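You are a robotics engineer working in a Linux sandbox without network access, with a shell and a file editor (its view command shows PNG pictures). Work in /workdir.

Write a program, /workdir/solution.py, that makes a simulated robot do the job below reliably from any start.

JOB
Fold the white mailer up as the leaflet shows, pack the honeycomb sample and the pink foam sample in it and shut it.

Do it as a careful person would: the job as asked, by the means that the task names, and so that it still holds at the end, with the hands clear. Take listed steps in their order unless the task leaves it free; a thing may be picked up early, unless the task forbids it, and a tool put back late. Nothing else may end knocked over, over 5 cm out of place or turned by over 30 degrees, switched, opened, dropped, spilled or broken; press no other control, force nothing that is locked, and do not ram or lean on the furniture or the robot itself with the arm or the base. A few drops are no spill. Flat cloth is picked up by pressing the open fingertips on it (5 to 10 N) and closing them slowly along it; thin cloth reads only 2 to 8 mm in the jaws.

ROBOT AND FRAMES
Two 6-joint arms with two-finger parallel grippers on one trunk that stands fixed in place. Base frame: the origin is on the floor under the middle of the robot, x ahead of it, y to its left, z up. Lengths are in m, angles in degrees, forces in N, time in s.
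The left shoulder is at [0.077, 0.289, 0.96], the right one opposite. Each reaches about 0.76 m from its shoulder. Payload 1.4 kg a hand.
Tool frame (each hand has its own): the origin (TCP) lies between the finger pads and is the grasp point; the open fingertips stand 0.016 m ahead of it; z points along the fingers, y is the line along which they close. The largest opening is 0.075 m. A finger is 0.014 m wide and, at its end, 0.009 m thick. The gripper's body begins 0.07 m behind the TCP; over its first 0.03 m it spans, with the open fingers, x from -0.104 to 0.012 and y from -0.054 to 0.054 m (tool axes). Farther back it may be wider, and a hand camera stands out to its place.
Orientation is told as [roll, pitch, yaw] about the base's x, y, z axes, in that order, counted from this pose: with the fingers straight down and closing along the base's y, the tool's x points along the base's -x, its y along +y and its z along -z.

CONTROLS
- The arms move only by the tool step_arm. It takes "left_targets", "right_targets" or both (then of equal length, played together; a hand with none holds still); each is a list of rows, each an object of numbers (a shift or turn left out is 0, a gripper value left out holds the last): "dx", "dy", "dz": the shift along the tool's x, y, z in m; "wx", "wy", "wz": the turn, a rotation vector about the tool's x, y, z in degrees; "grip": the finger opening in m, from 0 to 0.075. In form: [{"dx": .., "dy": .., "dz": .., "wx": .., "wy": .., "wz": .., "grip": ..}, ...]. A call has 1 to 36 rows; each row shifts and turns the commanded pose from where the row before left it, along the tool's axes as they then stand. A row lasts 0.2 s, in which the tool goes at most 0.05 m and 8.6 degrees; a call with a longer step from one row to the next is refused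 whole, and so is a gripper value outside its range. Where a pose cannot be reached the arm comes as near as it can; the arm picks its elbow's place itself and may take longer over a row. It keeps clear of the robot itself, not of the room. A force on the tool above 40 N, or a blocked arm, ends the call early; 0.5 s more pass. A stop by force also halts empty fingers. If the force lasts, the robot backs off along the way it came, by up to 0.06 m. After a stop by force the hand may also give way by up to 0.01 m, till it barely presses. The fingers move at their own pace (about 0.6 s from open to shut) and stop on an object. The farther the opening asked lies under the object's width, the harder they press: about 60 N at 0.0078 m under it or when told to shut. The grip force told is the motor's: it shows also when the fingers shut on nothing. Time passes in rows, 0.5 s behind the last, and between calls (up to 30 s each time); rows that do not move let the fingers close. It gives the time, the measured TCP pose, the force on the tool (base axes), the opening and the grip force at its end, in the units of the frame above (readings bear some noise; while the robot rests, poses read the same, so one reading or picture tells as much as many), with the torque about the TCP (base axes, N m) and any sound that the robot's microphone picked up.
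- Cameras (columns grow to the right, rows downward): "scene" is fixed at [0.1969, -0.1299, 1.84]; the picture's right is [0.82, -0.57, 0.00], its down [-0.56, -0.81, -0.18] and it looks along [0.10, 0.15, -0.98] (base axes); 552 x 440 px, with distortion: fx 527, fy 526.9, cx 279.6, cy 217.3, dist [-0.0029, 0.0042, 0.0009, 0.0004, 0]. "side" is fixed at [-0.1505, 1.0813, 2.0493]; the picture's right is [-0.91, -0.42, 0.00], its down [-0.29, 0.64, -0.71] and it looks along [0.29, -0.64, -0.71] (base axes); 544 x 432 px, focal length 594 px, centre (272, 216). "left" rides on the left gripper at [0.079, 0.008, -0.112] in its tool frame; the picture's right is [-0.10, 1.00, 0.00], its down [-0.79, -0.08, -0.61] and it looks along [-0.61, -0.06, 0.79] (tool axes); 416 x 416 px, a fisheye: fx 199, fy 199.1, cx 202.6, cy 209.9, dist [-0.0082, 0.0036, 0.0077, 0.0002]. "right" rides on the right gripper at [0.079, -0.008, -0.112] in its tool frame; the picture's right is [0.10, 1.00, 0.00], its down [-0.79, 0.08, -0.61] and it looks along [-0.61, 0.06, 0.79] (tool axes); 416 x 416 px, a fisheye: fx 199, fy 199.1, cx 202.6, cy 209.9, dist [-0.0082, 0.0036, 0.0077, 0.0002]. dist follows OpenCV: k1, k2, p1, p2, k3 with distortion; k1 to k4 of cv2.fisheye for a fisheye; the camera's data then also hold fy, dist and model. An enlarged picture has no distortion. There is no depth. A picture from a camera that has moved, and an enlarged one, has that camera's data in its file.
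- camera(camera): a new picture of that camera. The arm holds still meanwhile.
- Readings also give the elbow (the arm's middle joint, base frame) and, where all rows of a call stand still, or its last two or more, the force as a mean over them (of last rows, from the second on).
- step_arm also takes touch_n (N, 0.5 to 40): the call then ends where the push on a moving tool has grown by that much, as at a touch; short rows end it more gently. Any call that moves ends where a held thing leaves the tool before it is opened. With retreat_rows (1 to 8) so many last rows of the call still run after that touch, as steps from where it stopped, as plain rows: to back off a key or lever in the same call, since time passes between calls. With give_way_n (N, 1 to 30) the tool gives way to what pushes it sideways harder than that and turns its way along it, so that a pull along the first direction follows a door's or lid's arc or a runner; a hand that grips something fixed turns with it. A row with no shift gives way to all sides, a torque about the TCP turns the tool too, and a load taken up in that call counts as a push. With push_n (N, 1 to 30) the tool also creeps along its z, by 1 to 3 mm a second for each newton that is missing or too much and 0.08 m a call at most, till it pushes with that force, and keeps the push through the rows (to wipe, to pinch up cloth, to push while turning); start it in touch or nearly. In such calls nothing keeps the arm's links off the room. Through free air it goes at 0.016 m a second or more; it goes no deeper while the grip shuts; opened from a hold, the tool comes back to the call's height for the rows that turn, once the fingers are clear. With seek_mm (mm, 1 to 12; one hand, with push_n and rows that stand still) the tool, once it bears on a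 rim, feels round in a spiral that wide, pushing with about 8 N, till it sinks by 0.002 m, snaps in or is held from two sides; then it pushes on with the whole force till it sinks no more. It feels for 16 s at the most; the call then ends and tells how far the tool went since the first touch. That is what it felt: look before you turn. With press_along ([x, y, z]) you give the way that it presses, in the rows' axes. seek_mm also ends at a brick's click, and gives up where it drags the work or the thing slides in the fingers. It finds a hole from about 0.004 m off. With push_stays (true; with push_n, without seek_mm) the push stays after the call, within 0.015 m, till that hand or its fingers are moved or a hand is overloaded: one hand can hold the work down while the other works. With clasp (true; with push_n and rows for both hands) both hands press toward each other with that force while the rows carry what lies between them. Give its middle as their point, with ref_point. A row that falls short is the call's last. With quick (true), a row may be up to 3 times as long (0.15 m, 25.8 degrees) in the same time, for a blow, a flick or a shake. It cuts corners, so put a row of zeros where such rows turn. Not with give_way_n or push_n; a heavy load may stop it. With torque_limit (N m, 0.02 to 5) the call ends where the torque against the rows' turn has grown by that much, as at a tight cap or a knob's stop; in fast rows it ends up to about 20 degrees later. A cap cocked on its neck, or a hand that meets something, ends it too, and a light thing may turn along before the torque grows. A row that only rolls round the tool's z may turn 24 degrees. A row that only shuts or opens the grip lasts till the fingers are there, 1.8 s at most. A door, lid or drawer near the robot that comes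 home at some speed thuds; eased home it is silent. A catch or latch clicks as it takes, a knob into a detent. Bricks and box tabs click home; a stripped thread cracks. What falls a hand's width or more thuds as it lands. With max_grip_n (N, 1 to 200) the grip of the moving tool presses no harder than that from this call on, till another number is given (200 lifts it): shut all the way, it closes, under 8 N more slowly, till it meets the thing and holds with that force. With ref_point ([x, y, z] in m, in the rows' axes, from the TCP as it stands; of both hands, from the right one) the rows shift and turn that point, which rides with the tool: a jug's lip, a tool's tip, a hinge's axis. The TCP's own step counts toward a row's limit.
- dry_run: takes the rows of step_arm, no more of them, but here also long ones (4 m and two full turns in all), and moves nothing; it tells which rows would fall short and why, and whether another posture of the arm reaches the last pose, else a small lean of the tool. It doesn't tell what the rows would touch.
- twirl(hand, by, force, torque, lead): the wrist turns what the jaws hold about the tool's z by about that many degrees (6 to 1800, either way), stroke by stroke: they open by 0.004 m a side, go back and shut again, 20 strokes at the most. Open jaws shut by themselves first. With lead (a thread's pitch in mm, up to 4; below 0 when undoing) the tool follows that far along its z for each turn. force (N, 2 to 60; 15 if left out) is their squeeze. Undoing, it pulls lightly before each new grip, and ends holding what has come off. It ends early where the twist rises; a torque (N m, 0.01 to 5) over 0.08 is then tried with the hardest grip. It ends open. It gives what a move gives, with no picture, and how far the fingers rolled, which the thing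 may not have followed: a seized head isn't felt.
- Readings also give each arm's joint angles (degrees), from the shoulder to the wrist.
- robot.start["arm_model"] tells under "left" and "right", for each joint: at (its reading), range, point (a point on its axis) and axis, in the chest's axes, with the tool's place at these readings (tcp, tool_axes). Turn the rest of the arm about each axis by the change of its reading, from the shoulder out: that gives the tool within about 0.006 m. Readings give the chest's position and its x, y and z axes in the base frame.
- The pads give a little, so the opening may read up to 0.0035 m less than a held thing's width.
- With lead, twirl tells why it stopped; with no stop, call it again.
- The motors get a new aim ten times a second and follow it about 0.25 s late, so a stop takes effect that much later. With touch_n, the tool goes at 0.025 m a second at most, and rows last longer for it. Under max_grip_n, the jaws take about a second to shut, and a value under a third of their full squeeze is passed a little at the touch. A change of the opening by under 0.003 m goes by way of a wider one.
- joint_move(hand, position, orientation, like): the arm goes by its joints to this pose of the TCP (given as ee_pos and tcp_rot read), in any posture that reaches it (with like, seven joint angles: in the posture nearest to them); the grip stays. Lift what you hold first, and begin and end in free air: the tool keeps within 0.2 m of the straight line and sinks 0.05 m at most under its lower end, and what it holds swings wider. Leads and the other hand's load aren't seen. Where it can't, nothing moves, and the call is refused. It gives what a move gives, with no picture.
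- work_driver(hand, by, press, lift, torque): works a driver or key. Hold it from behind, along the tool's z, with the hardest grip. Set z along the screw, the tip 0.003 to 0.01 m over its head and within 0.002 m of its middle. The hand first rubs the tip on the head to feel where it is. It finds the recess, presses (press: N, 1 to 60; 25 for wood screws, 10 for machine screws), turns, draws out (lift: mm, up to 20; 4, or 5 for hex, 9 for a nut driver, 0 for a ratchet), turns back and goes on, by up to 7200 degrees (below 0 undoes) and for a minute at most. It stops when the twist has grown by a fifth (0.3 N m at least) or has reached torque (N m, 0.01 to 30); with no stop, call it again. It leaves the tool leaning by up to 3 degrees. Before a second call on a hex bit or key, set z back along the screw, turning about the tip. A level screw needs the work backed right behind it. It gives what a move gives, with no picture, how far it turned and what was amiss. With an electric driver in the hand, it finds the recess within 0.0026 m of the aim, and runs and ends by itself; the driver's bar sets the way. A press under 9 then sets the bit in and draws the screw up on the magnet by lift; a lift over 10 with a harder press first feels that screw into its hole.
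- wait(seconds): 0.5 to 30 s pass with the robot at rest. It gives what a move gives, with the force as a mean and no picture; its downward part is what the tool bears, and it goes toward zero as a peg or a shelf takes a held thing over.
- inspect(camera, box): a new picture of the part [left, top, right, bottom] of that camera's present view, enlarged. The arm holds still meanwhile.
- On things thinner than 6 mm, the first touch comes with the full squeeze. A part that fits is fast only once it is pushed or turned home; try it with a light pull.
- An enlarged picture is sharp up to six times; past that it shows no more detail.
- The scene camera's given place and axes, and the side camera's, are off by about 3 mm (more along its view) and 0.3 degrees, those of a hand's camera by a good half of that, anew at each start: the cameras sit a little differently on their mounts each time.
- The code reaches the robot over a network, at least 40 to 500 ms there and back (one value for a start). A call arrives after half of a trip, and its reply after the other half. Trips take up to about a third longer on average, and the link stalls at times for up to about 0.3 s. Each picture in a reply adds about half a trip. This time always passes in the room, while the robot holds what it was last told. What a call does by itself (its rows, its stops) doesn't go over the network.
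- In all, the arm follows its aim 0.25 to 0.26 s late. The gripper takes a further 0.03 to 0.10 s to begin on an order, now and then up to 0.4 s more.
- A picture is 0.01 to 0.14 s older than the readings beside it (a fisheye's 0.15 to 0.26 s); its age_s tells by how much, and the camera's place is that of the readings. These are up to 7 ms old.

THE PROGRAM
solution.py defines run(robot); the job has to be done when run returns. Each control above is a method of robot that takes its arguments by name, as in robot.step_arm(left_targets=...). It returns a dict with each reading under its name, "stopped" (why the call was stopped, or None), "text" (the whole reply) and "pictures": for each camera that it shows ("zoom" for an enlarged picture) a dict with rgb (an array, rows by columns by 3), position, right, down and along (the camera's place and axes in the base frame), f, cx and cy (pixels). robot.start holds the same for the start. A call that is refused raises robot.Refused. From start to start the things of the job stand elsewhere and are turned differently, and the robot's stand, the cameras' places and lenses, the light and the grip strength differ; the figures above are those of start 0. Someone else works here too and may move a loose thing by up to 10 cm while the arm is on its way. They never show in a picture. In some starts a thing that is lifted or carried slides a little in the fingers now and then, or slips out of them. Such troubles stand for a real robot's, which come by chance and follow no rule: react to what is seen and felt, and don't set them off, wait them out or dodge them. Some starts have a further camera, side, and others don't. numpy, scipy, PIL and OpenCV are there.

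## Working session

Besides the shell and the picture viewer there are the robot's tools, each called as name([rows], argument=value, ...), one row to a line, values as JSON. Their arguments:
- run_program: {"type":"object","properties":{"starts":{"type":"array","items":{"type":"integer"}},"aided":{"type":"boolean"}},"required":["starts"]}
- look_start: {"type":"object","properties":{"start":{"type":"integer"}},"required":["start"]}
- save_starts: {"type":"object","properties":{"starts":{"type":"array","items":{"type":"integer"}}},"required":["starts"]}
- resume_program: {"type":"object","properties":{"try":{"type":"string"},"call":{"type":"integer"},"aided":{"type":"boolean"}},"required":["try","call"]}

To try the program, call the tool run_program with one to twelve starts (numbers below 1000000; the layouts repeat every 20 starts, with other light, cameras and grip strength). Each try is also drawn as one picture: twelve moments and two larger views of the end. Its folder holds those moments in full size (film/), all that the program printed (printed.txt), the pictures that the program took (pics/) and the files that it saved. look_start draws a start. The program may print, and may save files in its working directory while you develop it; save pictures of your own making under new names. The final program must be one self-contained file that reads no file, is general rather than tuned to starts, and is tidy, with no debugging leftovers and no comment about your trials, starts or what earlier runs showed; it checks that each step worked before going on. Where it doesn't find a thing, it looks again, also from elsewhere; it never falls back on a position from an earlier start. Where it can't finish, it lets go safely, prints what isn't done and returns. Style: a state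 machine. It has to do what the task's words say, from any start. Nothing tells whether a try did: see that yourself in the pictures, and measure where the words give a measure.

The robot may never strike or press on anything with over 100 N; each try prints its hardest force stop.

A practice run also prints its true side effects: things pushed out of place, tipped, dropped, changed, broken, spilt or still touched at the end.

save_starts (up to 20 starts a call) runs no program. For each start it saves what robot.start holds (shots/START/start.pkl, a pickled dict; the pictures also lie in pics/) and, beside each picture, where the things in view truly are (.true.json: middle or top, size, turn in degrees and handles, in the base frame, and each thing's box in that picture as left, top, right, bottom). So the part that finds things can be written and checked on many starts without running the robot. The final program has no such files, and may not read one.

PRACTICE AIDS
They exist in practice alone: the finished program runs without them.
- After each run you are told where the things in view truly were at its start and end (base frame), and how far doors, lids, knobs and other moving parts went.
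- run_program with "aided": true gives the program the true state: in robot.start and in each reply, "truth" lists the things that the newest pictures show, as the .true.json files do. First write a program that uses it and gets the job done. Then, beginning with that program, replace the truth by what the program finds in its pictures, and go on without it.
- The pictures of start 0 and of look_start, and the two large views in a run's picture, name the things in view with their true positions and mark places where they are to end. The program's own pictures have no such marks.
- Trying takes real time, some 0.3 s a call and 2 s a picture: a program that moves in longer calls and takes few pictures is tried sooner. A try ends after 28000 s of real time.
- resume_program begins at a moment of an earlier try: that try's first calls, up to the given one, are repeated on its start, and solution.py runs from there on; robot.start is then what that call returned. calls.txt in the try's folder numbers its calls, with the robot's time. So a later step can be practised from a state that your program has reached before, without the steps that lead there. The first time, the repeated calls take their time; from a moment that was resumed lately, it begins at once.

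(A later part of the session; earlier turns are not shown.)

```bash
cd /workdir; cat lib4.py
```

```text
import numpy as np, pickle, cv2
from scipy.spatial.transform import Rotation as Rot
from scipy.optimize import least_squares
np.set_printoptions(precision=4,suppress=True,linewidth=200)
LIVE=True
R0=np.diag([-1.,1,-1]); HANDS=('left','right')
def rpy2R(a): return Rot.from_euler('xyz',a,degrees=True).as_matrix()@R0
def R2rpy(R): return Rot.from_matrix(R@R0).as_euler('xyz',degrees=True)
def rv(v): return cv2.Rodrigues(np.radians(np.array(v,float)))[0]
def rexp(v): return cv2.Rodrigues(np.array(v,float))[0]
def rlog(R): return Rot.from_matrix(R).as_rotvec()
def unit(v): v=np.array(v,float); return v/np.linalg.norm(v)
TXT=open('log.txt','w')
def say(*a): print(*a,file=TXT,flush=True)
JI=[0,1,3,4,5,6]
def axrot(a,t):
    K=np.array([[0,-a[2],a[1]],[a[2],0,-a[0]],[-a[1],a[0],0]]); return np.eye(3)+np.sin(t)*K+(1-np.cos(t))*K@K
class Kin:
    def __init__(s,start,h):
        m=start['arm_model'][h]; C=np.array(start['chest axes']).T; o=np.array(start['chest position'])
        s.q0=np.radians(m['at'])[JI]; s.lim=np.radians(m['range'])[JI]
        s.pt=np.array(m['point'])[JI]@C.T+o; a=np.array(m['axis'])[JI]@C.T; s.ax=a/np.linalg.norm(a,axis=1)[:,None]
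        s.p0=C@m['tcp']+o; u,_,vt=np.linalg.svd(C@np.array(m['tool_axes']).T); s.R0=u@vt
    def fk(s,q,full=False):
        R=np.eye(3); t=np.zeros(3); pts=np.zeros((6,3)); axs=np.zeros((6,3))
        for j in range(6):
            pts[j]=R@s.pt[j]+t; axs[j]=R@s.ax[j]; R=R@axrot(s.ax[j],q[j]-s.q0[j]); t=pts[j]-R@s.pt[j]
        p=R@s.p0+t; R=R@s.R0
        if full: return p,R,np.vstack([np.cross(axs,p-pts).T,axs.T]),pts
        return p,R
    def ik(s,p,R,q,n=30):
        q=np.array(q,float)
        for i in range(n):
            pq,Rq,J,_=s.fk(q,True); e=np.r_[p-pq,Rot.from_matrix(R@Rq.T).as_rotvec()*.2]; J[3:]*=.2
            if np.linalg.norm(e)<2e-5: break
            d=J.T@np.linalg.solve(J@J.T+1e-5*np.eye(6),e); q=np.clip(q+d*min(1,.4/np.abs(d).max()),s.lim[:,0],s.lim[:,1])
        return q,np.linalg.norm(e)
HALF=[(0,-99.7),(6,-101.3),(9.5,-105),(11,-110.7),(96.2,-110.7),(96.2,-108.8),(118,-107),(143,-92.7),(143,-59),(139,-54.8),(138,-53.9),(158.7,-53.2),(158.7,-49),(222,-46),(222,-10),(224.7,-8),(224.7,8),(222,10),(222,46),(158.7,49),(158.7,53.2),(138,53.9),(139,55),(143,59),(143,93),(118,107.5),(96,109),(96,115),(104,118),(113,124),(122,133),(130,145),(137.3,156.5),(137.3,187.3),(88,204.5),(88,211.5),(82.8,211.5),(82.8,243),(81.5,251),(76.5,258),(69,263),(61,264.5),(0,264.5)]
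OUT=np.array(HALF+[(-u,v) for u,v in HALF[-2:0:-1]])/1000
def samples(poly,step,minlen=0.008):
    P=[];N=[]
    for a,b in zip(poly,np.roll(poly,-1,0)):
        L=np.linalg.norm(b-a)
        if L<minlen: continue
        n=max(1,int(L/step)); t=(b-a)/L
        for i in range(n): P.append(a+(b-a)*(i+.5)/n); N.append([t[1],-t[0]])
    return np.array(P),np.array(N)
def project(c,P,pos=None,Rc=None):
    if pos is None: pos=np.array(c['position']); Rc=camR(c)
    q=(P-pos)@Rc
    if c.get('model')=='fisheye':
        r=np.hypot(q[...,0],q[...,1])+1e-12; t=np.arctan2(r,q[...,2]); k=c['dist']; t2=t*t
        s=t*(1+t2*(k[0]+t2*(k[1]+t2*(k[2]+t2*k[3]))))/r; x=q[...,0]*s; y=q[...,1]*s
    else:
        z=np.maximum(q[...,2],1e-6); x=q[...,0]/z; y=q[...,1]/z
        if c.get('dist') is not None:
            k=c['dist']; r2=x*x+y*y; s=1+r2*(k[0]+r2*(k[1]+r2*k[4]))
            x,y=x*s+2*k[2]*x*y+k[3]*(r2+2*x*x),y*s+k[2]*(r2+2*y*y)+2*k[3]*x*y
    return np.stack([x*c['f']+c['cx'],y*c.get('fy',c['f'])+c['cy']],-1)
def camR(c):
    u,_,vt=np.linalg.svd(np.array([c['right'],c['down'],c['along']]).T); return u@vt
def classes(rgb):
    im=rgb.astype(np.float32)+1; R,G,B=im[...,0],im[...,1],im[...,2]
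    gr=np.log(G/R); lum=np.log(G)
    m=(gr>0.13)&(G>40)&(G>B*0.95)
    g0=np.median(gr[m]); l0=np.median(lum[m])
    w=(lum>l0+0.35)&(np.abs(np.log(B/G))<0.3)&(gr>-0.2); gw=np.median(gr[w]); lw=np.median(lum[w])
    t=np.clip((gr-gw)/(g0-gw),0,1)
    table=np.clip(t*3-1,0,1)*np.clip((lum-l0+1.0)*3,0,1)
    card=np.clip(2-t*3,0,1)*np.clip((lum-l0)*5,0,1)
    return card,table,R
def samp(im,xy): return cv2.remap(im,xy[...,0].astype(np.float32),xy[...,1].astype(np.float32),cv2.INTER_LINEAR,borderValue=0)
def fit_cam(c,P,N,pos,Rc,ranges=(25,18,12,8,5,3,3,2.5)):
    card,table,R=classes(c['rgb']); pos0=pos.copy()
    for rg in ranges:
        out=((pos-P)*N).sum(1)>0; Q=P.copy(); Q[out,2]-=0.0028
        x=project(c,Q,pos,Rc); T=np.cross([0,0,1.],N); t=project(c,Q+T*1e-3,pos,Rc)-x; n=np.stack([t[:,1],-t[:,0]],1); n/=np.linalg.norm(n,axis=1)[:,None]
        n*=np.sign(((project(c,Q+N*1e-3,pos,Rc)-x)*n).sum(1))[:,None]
        Q[out,2]+=0.0014; x=project(c,Q,pos,Rc)
        s=np.arange(-rg,rg+.01,.5); X=x[:,None]+s[None,:,None]*n[:,None]; nn=n[:,None]
        gr=samp(R,X-nn*.75)-samp(R,X+nn*.75)
        sc=samp(card,X-nn*2.5)*samp(table,X+nn*2.5)*gr
        k=np.clip((sc*np.exp(-.5*(s/rg)**2)).argmax(1),1,len(s)-2); i=np.arange(len(x)); ok=sc[i,k]>8
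        a,b,d=gr[i,k-1],gr[i,k],gr[i,k+1]; off=s[k]+.5*np.clip((a-d)/(2*(a-2*b+d)-1e-6),-1,1)
        J=np.zeros((len(x),6))
        for j in range(6):
            e=np.zeros(6); e[j]=1e-4
            J[:,j]=((project(c,Q,pos+e[:3],Rot.from_rotvec(e[3:]).as_matrix()@Rc)-x)*n).sum(1)/1e-4
        d=np.zeros(6); sg=max(rg/5,.5)
        for it in range(6):
            r=off-J@d; w=ok/(1+(r/sg)**2)**(1 if it<3 else 2)
            H=J.T@(J*w[:,None])/sg**2+np.diag([1/.01**2]*3+[1/.1**2]*3)
            d=np.linalg.solve(H,J.T@(w*off)/sg**2)
        pos=pos+d[:3]; Rc=Rot.from_rotvec(d[3:]).as_matrix()@Rc
    good=ok&(np.abs(r)<1)
    return pos,Rc,int(good.sum()),float(np.sqrt(np.mean(r[good]**2))),np.sqrt(np.diag(np.linalg.inv(H))),(x+n*off[:,None])[good]
def blank_pts(cx,cy,yaw):
    P,N=samples(OUT,0.005); Rb=rv([0,0,yaw])
    return np.c_[P,np.zeros(len(P))]@Rb.T+[cx,cy,0.7428],np.c_[N,np.zeros(len(N))]@Rb.T
PLAY=np.radians([.33,1.05,.7,.7,.75,.5]); KP=np.array([80,80,80,10,10,10.]); TIP=np.array([0,0,.016])
class Arm:
    def __init__(s,start,h):
        s.h=h; s.K=Kin(start,h); s.off=np.zeros(6); s.mount=np.zeros(6); s.side=np.zeros(6); s.push=np.zeros(6); s.trim=np.zeros(6)
        c=start['pictures'][h]; p,R=np.array(start[h+'_ee_pos']),rpy2R(start[h+'_tcp_rot']); s.cp=R.T@(c['position']-p); s.cR=R.T@camR(c)
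        s.read(start); s.cmd=(p,R); s.qd=s.q.copy(); s.ext=s.q.copy()
    def read(s,r):
        h=s.h; s.q=s.K.ik(np.array(r[h+'_ee_pos']),rpy2R(r[h+'_tcp_rot']),np.radians(r[h+'_joint angles'])[JI])[0]; s.F=np.array(r[h+'_wrist_force']); s.g=r[h+'_grip_width']; s.gf=r[h+'_gripper_force']
    def tip(s,q=None):
        p,R=s.K.fk((s.q if q is None else q)+s.off); return p+R@TIP,R
    def cam(s,q=None,off=None,mount=None):
        m=s.mount if mount is None else mount; p,R=s.K.fk((s.q if q is None else q)+(s.off if off is None else off)); return p+R@(s.cp+m[:3]),R@rexp(m[3:])@s.cR
    def solve(s,p,R,q=None):
        q,e=s.K.ik(p-R@TIP,R,(s.qd if q is None else q)+s.off); return q-s.off,e
    def force(s):
        p,R,J,_=s.K.fk(s.q,True); A=(J[:3]+np.cross(J[3:].T,R@TIP).T).T; w=1/(PLAY*KP)
        return np.linalg.lstsq(A*w[:,None],(s.q-s.qc+PLAY*s.side)*KP*w,rcond=None)[0]
    def command(s,q,push):
        for j in range(6):
            d=q[j]-s.ext[j]
            if d*s.side[j]>0: s.ext[j]=q[j]
            elif abs(d)>.001: s.side[j]=np.sign(d); s.ext[j]=q[j]
        s.qd=q; s.push=push
        p,R,J,_=s.K.fk(q,True)
        s.qc=np.clip(q+PLAY*s.side+s.trim+J.T@np.r_[push[:3],np.cross(R@TIP,push[:3])+push[3:]]/KP,s.K.lim[:,0]+.01,s.K.lim[:,1]-.01)
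        return s.K.fk(s.qc)
def W(p,R,g=None,f=(0,0,0)): return (np.array(p,float),R,g,np.r_[f,0,0,0][:6].astype(float))
class Bot:
    def __init__(s,robot):
        s.r=robot; s.last=robot.start
        if STATE:
            s.A={h:Arm.__new__(Arm) for h in HANDS}
            for a in s.A.values(): a.K=Kin.__new__(Kin)
            s.load(); s.take(robot.start); s.n-=1
            if 'stops so far' in robot.start['text']: say('REPLAY HAD STOPS')
            for h in HANDS: s.again(h)
            return
        s.A={h:Arm(robot.start,h) for h in HANDS}; s.obs=[]; s.T={}; s.take(robot.start); s.n=0
        s.fixed={k:{a:(b if a!='rgb' else b[:,:,:0]) for a,b in c.items()} for k,c in robot.start['pictures'].items() if k in('scene','side')}
    def take(s,r):
        s.last=r; s.n=getattr(s,'n',0)+1
        if 'left_ee_pos' in r:
            for a in s.A.values(): a.read(r)
        s.clicks=getattr(s,'clicks',0)+('click' in r['text'])
        for t in r.get('truth',[]): s.T[t['name'].replace('white mailer ','')]=t
        return r
    def sync(s,h,p=None,R=None):
        a=s.A[h]
        if p is None: q=a.q
        else: q=a.solve(np.array(p),R,a.q)[0]
        p,R=a.K.fk(q); s.take(s.r.joint_move(hand=h,position=list(map(float,p)),orientation=list(map(float,R2rpy(R)))))
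        a.cmd=(p,R); a.qd=q.copy(); a.ext=q.copy(); a.side[:]=0; a.push=np.zeros(6); a.qc=q.copy()
    def again(s,h):
        a=s.A[h]; s.take(s.r.joint_move(hand=h,position=list(map(float,a.cmd[0])),orientation=list(map(float,R2rpy(a.cmd[1])))))
    def send(s,poses,hold=0,**kw):
        n=len(next(iter(poses.values()))); i=0; stops=0
        while i<n:
            rows={h:[] for h in poses}; src=[]
            while i<n:
                k=1
                for h in poses:
                    (p,R),g=poses[h][i]; p0,R0_=s.A[h].cmd; k=max(k,int(np.ceil(max(np.linalg.norm(p-p0)/.048,np.linalg.norm(rlog(R0_.T@R))/.146))))
                if src and len(src)+k+(hold if i==n-1 else 0)>36: break
                for h in poses:
                    (p,R),g=poses[h][i]; p0,Ra=s.A[h].cmd; w=rlog(Ra.T@R)/k
                    for j in range(k):
                        d=(Ra@rexp(w*j)).T@(p-p0)/k; row=dict(zip(('dx','dy','dz','wx','wy','wz'),map(float,np.r_[d,np.degrees(w)])))
                        if g is not None and g!=getattr(s.A[h],'order',None): row['grip']=s.A[h].order=float(g)
                        rows[h].append(row)
                    s.A[h].cmd=(p,R)
                src+=[i]*k; i+=1
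            if i==n:
                for h in rows: rows[h]+=[{}]*hold
            r=s.take(s.r.step_arm(**{h+'_targets':x for h,x in rows.items()},**kw))
            t=[l for l in r['text'].split('\n') if not l.startswith(('left_','right_','chest','time','left joints','right joints','stops so far'))]
            if t: say('   !',s.n,t)
            if 'out of reach' in r['text']: raise RuntimeError('reach')
            if r['stopped']:
                s.st('STOP',*HANDS); stops+=1
                if stops>(3 if 'held' in r['stopped'] else 0): raise RuntimeError('stopped')
                i=src[min(int(r['stopped'].split()[3]),len(src))-1]
                for h in HANDS:
                    a=s.A[h]; a.order=None
                    if h in rows: a.cmd=poses[h][max(i-1,0)][0]
                    r=s.take(s.r.joint_move(hand=h,position=list(map(float,a.cmd[0])),orientation=list(map(float,R2rpy(a.cmd[1]))))); say('   jm',h,r['stopped'],r['time'])
                s.st('again',*HANDS)
    def go(s,left=None,right=None,v=.02,w=5,hold=2,**kw):
        ways={h:x for h,x in(('left',left),('right',right)) if x}; poses={h:[] for h in ways}
        for i in range(max(map(len,ways.values()))):
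            seg={}; n=1
            for h,x in ways.items():
                a=s.A[h]; p0,Ra=a.tip(a.qd); p,R,g,f=x[min(i,len(x)-1)]; dr=rlog(Ra.T@R); seg[h]=(p0,Ra,a.push,p,dr,g,f)
                n=max(n,int(np.ceil(max(np.linalg.norm(p-p0)/v,np.degrees(np.linalg.norm(dr))/w,np.linalg.norm((f-a.push)[:3])/3)-.01)))
            for h,(p0,Ra,f0,p,dr,g,f) in seg.items():
                a=s.A[h]
                for k in range(1,n+1):
                    q,e=a.solve(p0+(p-p0)*k/n,Ra@rexp(dr*k/n))
                    if e>.001 and k==n: say('   ! ik short',h,round(e*1000,1),np.degrees(q).round())
                    poses[h].append((a.command(q,f0+(f-f0)*k/n),g))
        s.send(poses,hold,**kw)
    def settle(s,*hands,n=2,tol=.0015):
        for it in range(n):
            poses={}
            for h in hands:
                a=s.A[h]; e=a.qd-a.q
                if np.linalg.norm(a.tip()[0]-a.tip(a.qd)[0])<tol: continue
                for j in range(6):
                    if abs(e[j])<.002: continue
                    if np.sign(e[j])==a.side[j]: a.trim[j]+=e[j]
                    else: a.side[j]=np.sign(e[j]); a.trim[j]=0
                poses[h]=[(a.command(a.qd,a.push),None)]
            if not poses: break
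            s.send(poses,2)
        for h in hands: s.A[h].trim[:]=0
    def pic(s,h):
        c=s.take(s.r.camera(camera=h))['pictures'][h]; a=s.A[h]; R=camR(c)@a.cR.T
        c['q']=a.K.ik(np.array(c['position'])-R@a.cp,R,a.q)[0]; return c
    def zoom(s,cam,P,half):
        c=s.fixed[cam]; x,y=project(c,np.array(P)); a=half/np.linalg.norm(np.array(P)-c['position'])*c['f']; H,W=c['rgb'].shape[:2]
        return s.take(s.r.inspect(camera=cam,box=[int(max(0,x-a)),int(max(0,y-a*.8)),int(min(W,x+a)),int(min(H,y+a*.8))]))['pictures']['zoom']
    def setbox(s,x,y,yaw): s.box=np.array([x,y,yaw]); s.c=np.array([x,y,.74]); s.Rb=rv([0,0,yaw])
    def truth(s):
        T={short(t['name'].replace('white mailer ','')):t for t in s.last.get('truth',[])}; m=s.T['white mailer']; x0=np.r_[m['centre'][:2],m['yaw']]
        A=s.tang(); O=[((0,0),m['centre'][:2])]
        for k,p in(('front',(0,-51.5)),('back',(0,51.5)),('outerL',(-98.4,0)),('outerR',(98.4,0)),('topL',(-157.2,0)),('topR',(157.2,0)),('innerL',(-164,0)),('innerR',(164,0)),('lid',(0,110.4)),('tuck',(0,209.9))):
            if k in T: O.append((on(k,A,*p)[:2]/1000,T[k]['pivot'][:2]))
        return least_squares(lambda x:np.r_[np.concatenate([rv([0,0,x[2]])[:2,:2]@p+x[:2]-q for p,q in O]),(x[2]-x0[2])*.001],x0).x
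    def tang(s): return {short(k):t['now'] for k,t in s.T.items() if 'now' in t}
    def truebox(s):
        x=s.truth()
        if hasattr(s,'gauge'): a,b=s.gauge; x=np.r_[b[:2]+rv([0,0,b[2]-a[2]])[:2,:2]@(x-a)[:2],x[2]+b[2]-a[2]]
        s.setbox(*x)
    def st(s,tag,*hands):
        old=s.box; s.truebox(); new=s.box; s.setbox(*old)
        say(s.n,tag,*[f'{h[0]}{s.loc(s.A[h].tip()[0])} r{np.degrees(s.Rb.T@rlog(s.A[h].tip()[1]@s.A[h].tip(s.A[h].qd)[1].T)).round().astype(int)} F{(s.Rb.T@s.A[h].force()).round(1)} Fr{np.linalg.norm(s.A[h].F):.0f} g{s.A[h].g*1000:.1f}/{s.A[h].gf:.0f}' for h in hands],' '.join(f'{k}={a:.0f}' for k,a in s.tang().items() if abs(a)>1.5),'| box',s.loc(np.r_[new[:2],.74])[:2],round(new[2]-old[2],1),s.T['white mailer']['tilt'] or '')
    def P(s,u,v,z): return s.c+s.Rb@[u/1000,v/1000,z/1000]
    def O(s,spin=0,lean=(0,0)):
        """lean: (toward +u, toward +v) of the pointing direction, deg; spin about vertical first"""
        return s.Rb@rv([lean[1],-lean[0],0])@rv([0,0,90+spin])@R0
    def B(s,u,v,z,spin=0,lean=(0,0),g=None,f=(0,0,0)): return W(s.P(u,v,z),s.O(spin,lean),g,s.Rb@np.array(f,float))
    def X(s,p,R,g=None,f=(0,0,0),m=(0,0,0)): return W(s.P(*p),s.Rb@R,None if g is None else g/1000,np.r_[s.Rb@np.array(f,float),s.Rb@np.array(m,float)])
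    def wait(s,t):
        while t>0: s.take(s.r.wait(seconds=min(t,30))); t-=30
    def loc(s,p): return (s.Rb.T@(p-s.c)*1000).round(1)
    def look(s,h):
        c=s.pic(h); P,N=blank_pts(*s.box); pos,Rc,n,rms,sd,X=fit_cam(c,P,N,*s.A[h].cam(c['q']))
        if n>100: s.obs.append((h,c['q'],s.Rb.T@(pos-s.c),s.Rb.T@Rc))
        say('look',h,n,round(rms,2),((pos-s.A[h].cam(c['q'])[0])*1000).round(1))
    def relook(s,h):
        s.look(h); h,q,p,R=s.obs[-1]; pm,Rm=s.A[h].cam(q); Rb=Rm@R.T; c=pm-Rb@p; s.setbox(c[0],c[1],np.degrees(np.arctan2(Rb[1,0],Rb[0,0]))); say('box now',s.box,c[2])
    def calibrate(s):
        pr=np.array(([.03]*6+[.0015]*3+[.003]*3)*2+[.01,.01,1.]); b0=s.box.copy()
        def f(x):
            Rb=rv([0,0,b0[2]+x[26]]); c=np.r_[b0[:2]+x[24:26],.74]; r=[x/pr]
            for h,q,p,R in s.obs:
                y=x[:12] if h=='left' else x[12:24]; pm,Rm=s.A[h].cam(q,y[:6],y[6:]); r+=[(c+Rb@p-pm)/.0006,rlog(Rb@R@Rm.T)/.003]
            return np.concatenate(r)
        x=least_squares(f,np.zeros(27),loss='soft_l1',f_scale=2).x; s.setbox(*(b0+x[24:]))
        for h,y in zip(HANDS,(x[:12],x[12:24])): s.A[h].off=y[:6]; s.A[h].mount=y[6:]; say('cal',h,np.degrees(y[:6]).round(2),(y[6:9]*1e3).round(1))
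        say('box',s.box,x[24:],'rms',f(x)[27:].std().round(2))
    def show(s,h,tag=''):
        a=s.A[h]; p,R=a.tip(); say(s.n,tag,h[0],'tip',s.loc(p),'err',(s.Rb.T@(p-a.tip(a.qd)[0])*1000).round(1),'F',(s.Rb.T@a.F).round(1),'Fe',(s.Rb.T@a.force()).round(1),'g',round(a.g*1000,1))
    def angles(s,*names):
        T={t['name'].replace('white mailer ',''):t for t in s.last.get('truth',[])}; m=T.get('white mailer')
        say('    box',m and '%s %s %s'%(s.loc(np.array(m['centre'])),m['yaw'],m['tilt']),{short(k):t['now'] for k,t in T.items() if 'now' in t and abs(t['now'])>.5})
    def load(s):
        d=pickle.loads(STATE); A=d.pop('A'); s.__dict__.update(d)
        for h in HANDS:
            k=A[h].pop('K'); s.A[h].__dict__.update(A[h]); s.A[h].K.__dict__.update(k)
    def save(s,name): say('CKPT',name,s.n); pickle.dump({k:v for k,v in s.__dict__.items() if k not in('r','last')}|{'A':{h:a.__dict__|{'K':a.K.__dict__} for h,a in s.A.items()}},open(name+'.ck','wb'))
def startup(b):
    b.truebox()
    for h in HANDS: b.sync(h)
    park={'left':W([.3,.42,.95],R0,0),'right':W([.28,-.27,.95],R0,0)}
    b.go(left=[park['left']],right=[park['right']],v=.04,w=8)
    for h,sg in(('left',-1),('right',1)):
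        for u,v,z,sp,lean in[(80,60,130,0,(-15,10)),(150,0,70,40,(-35,0)),(40,100,70,-50,(0,10)),(0,20,60,0,(0,30)),(60,90,60,70,(-20,10))]:
            b.go(**{h:[b.B(sg*u,v,z,sg*sp,(sg*lean[0],lean[1]))]},v=.04,w=8,hold=5); b.look(h)
        b.go(**{h:[park[h]]},v=.04,w=8)
    t=b.truth(); b.calibrate(); b.gauge=(t,b.box.copy()); return park
def short(k):
    w=k.split(); sd={'left':'L','right':'R'}.get(w[0],'')
    if sd: w=w[1:]
    return (w[0][0]+'ear' if w[-1]=='ear' else w[-1] if w[-1] in('top','wing') else w[0])+sd
def mirror(poly,su=1,sv=1): return [(su*u,sv*v) for u,v in poly]
def rect(u0,u1,v0,v1): return [(u0,v0),(u1,v0),(u1,v1),(u0,v1)]
EAR=[(95,54.8),(139,54.8),(143,59),(143,93),(118,107.3),(95,109)]
WING=[(87.2,114),(96,115),(104,118),(113,124),(122,133),(130,145),(137.3,156.5),(137.3,187.3),(87.2,204.5)]
TUCK=[(82.8,209.9),(82.8,243),(81.5,251),(76.5,258),(69,263),(61,264.5)]
PANELS={'base':(None,(0,0),(1,0),rect(-98.4,98.4,-51.5,51.5)),
 'front':('base',(0,-51.5),(-1,0),rect(-95,95,-110.7,-51.5)),
 'back':('base',(0,51.5),(1,0),rect(-95,95,51.5,110.4)),
 'lid':('back',(0,110.4),(1,0),rect(-87.2,87.2,110.4,209.9)),
 'tuck':('lid',(0,209.9),(1,0),TUCK+mirror(TUCK,-1)[::-1])}
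for _s,_k in((-1,'L'),(1,'R')):
    PANELS.update({'fear'+_k:('front',(_s*95,0),(0,-_s),mirror(EAR,_s,-1)),'bear'+_k:('back',(_s*95,0),(0,-_s),mirror(EAR,_s)),
     'outer'+_k:('base',(_s*98.4,0),(0,-_s),mirror(rect(98.4,157.2,-53.2,53.2),_s)),'top'+_k:('outer'+_k,(_s*157.2,0),(0,-_s),mirror(rect(157.2,164,-49,49),_s)),
     'inner'+_k:('top'+_k,(_s*164,0),(0,-_s),mirror([(164,-49),(222,-46),(222,46),(164,49)],_s)),'wing'+_k:('lid',(_s*87.2,0),(0,-_s),mirror(WING,_s))})
def frame(name,ang):
    """flat coords (mm, z from card mid-plane) -> box coords (mm, z from table)"""
    par,pv,ax,_=PANELS[name]
    if par is None: return np.eye(3),np.array([0,0,1.4])
    R,t=frame(par,ang); r=axrot((ax[0],ax[1],0),np.radians(ang.get(name,0))); p=np.array([pv[0],pv[1],0.])
    return R@r,t+R@(p-r@p)
def on(name,ang,u,v,z=0):
    R,t=frame(name,ang); return R@[u,v,z]+t
def aim(z,x):
    z=unit(z); y=unit(np.cross(z,x)); return np.c_[np.cross(y,z),y,z]
def sind(a): return np.sin(np.radians(a))
def cosd(a): return np.cos(np.radians(a))

def drag(b,goal):
    for it in range(3):
        b.truebox(); d=goal-b.box; say('drag',b.box)
        if np.linalg.norm(d[:2])<.01 and abs(d[2])<2.5: return
        x0=b.box.copy(); H=lambda s,z,f=(0,0,0):b.B(s*128,0,z,0,(-s*25,0),0,f)
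        b.go(left=[H(-1,70),H(-1,15)],right=[H(1,70),H(1,15)],v=.04,w=8)
        b.go(left=[H(-1,6),H(-1,4,(0,0,-9))],right=[H(1,6),H(1,4,(0,0,-9))],v=.008); ways={'left':[],'right':[]}
        n=int(max(np.linalg.norm(d[:2])/.008,abs(d[2])/3))+1
        for k in range(n+1):
            for h,s in(('left',-1),('right',1)):
                b.setbox(*(x0+d*(k+1)/n)); p1=H(s,4)[0]; b.setbox(*(x0+d*k/n)); p,R,g,f=H(s,4); ways[h].append(W(p,R,g,unit(p1-p)*4.5+[0,0,-9]))
        b.go(**ways); b.st('dragged','left','right'); P={h:b.A[h].tip() for h in HANDS}
        b.go(**{h:[W(P[h][0],ways[h][-1][1],0,(0,0,-7)),W(P[h][0]+[0,0,.004],ways[h][-1][1]),W(P[h][0]+[0,0,.05],ways[h][-1][1])] for h in HANDS})
    b.truebox()

def O(spin=0,lu=0,lv=0): return rv([lv,-lu,0])@rv([0,0,90+spin])@R0
UP=np.array([0,0,1.])
I=np.interp
def press(b,h,w,f=(0,0,-14),high=.05):
    p,R,g,_=w; b.go(**{h:[(p+[0,0,high],R,g,_),(p+[0,0,.006],R,g,_)]},v=.03,w=8); b.go(**{h:[W(p,R,g,(0,0,-3)),W(p,R,g,b.Rb@np.array(f,float))]},v=.008); b.st('hold',h)
def unpress(b,h,w,*more):
    p,R,g,_=w; b.go(**{h:[W(p,R,g,(0,0,-3)),W(p+[0,0,.002],R,g),W(p+[0,0,.03],R,g),*more]},v=.03,w=8)
def steps(b,h,fn,T,ang,every=1,**kw):
    for i in range(0,len(T),every):
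        b.ang=[ang(t) for t in T[i:i+every]]; b.go(**{h:[fn(t) for t in T[i:i+every]]},**kw); b.st(T[i:i+every][-1],h)
    b.ang=b.ang[-1]
def TA(b,k,default): return b.tang()[k] if LIVE else default
def eye(b,h):
    """true tip minus model tip (world)"""
    if not LIVE: return np.zeros(3)
    a=b.A[h]; c=b.pic(h); P,N=blank_pts(*b.box); p0,R0_=a.cam(c['q']); pos,Rc,n,rms,sd,X=fit_cam(c,P,N,p0,R0_); t=a.tip(c['q'])[0]; e=pos+Rc@R0_.T@(t-p0)
    say('    eye',n,b.loc(e),(sd[:3]*1e3).round(1)); return e-t
def engage(b,h,p,R,d,n=6.,high=.05,see=True):
    a=b.A[h]; q=p-d*.005; b.go(**{h:[W(q+UP*high,R,0),W(q+UP*.016,R)]},v=.03,w=8); b.go(**{h:[W(q+UP*.012,R)]},v=.003,hold=3)
    if see: e=eye(b,h); p=p-e; q=q-e
    b.go(**{h:[W(q+UP*.005,R)]},v=.003); b.settle(h,tol=.001); b.st('hover',h)
    b.go(**{h:[W(q-UP*.001,R),W(q-UP*.001,R,None,-4*UP)]},v=.004); b.st('down',h)
    if not LIVE: return p
    for i in range(5):
        c,Rc=a.tip(); b.go(**{h:[W(c+d*.002,R,None,n*d-3.5*UP)]},v=.002); e=a.tip()[0]; b.st('slide',h)
        if (e-c)@d<.001:
            if (p-e)@d<.001: break
            n+=1.5
    return e

SIDE={'left':-1,'right':1}; OTHER={'left':'right','right':'left'}
def home(b,h,g=0): s=SIDE[h]; return b.B(s*230,-10,130,0,(-s*25,5),g)
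def wallgrip(b,h,up=0,g=0,f=0,dv=0):
    u,R=(55,O(90,-30,0)) if h=='right' else (-50,O(-90,15,0))
    return b.X(np.array([u,-51.5+dv,32])-R[:,2]*up,R,g,(0,0,-f))
def grab(b,h,f=8,goal=None):
    G=lambda *a,**k:b.go(**{h:[wallgrip(b,h,*x) for x in a]},**k)
    G((70,45,0,-6),v=.03,w=8); G((0,45,0,-5),v=.012); G((0,12,0,-3),(0,0,0),v=.002,hold=3)
    if goal is not None:
        b.setbox(*goal); G((0,0,1),v=.01,w=3); b.settle(h)
    G((0,0,f)); b.st('grabbed',h); b.truebox()
def letgo(b,h):
    G=lambda *a,**k:b.go(**{h:[wallgrip(b,h,*x) for x in a]},**k)
    G((0,0,0),(0,40,0,-2),hold=2); G((70,40,0,-6)); b.go(**{h:[home(b,h)]},v=.03,w=8)
```

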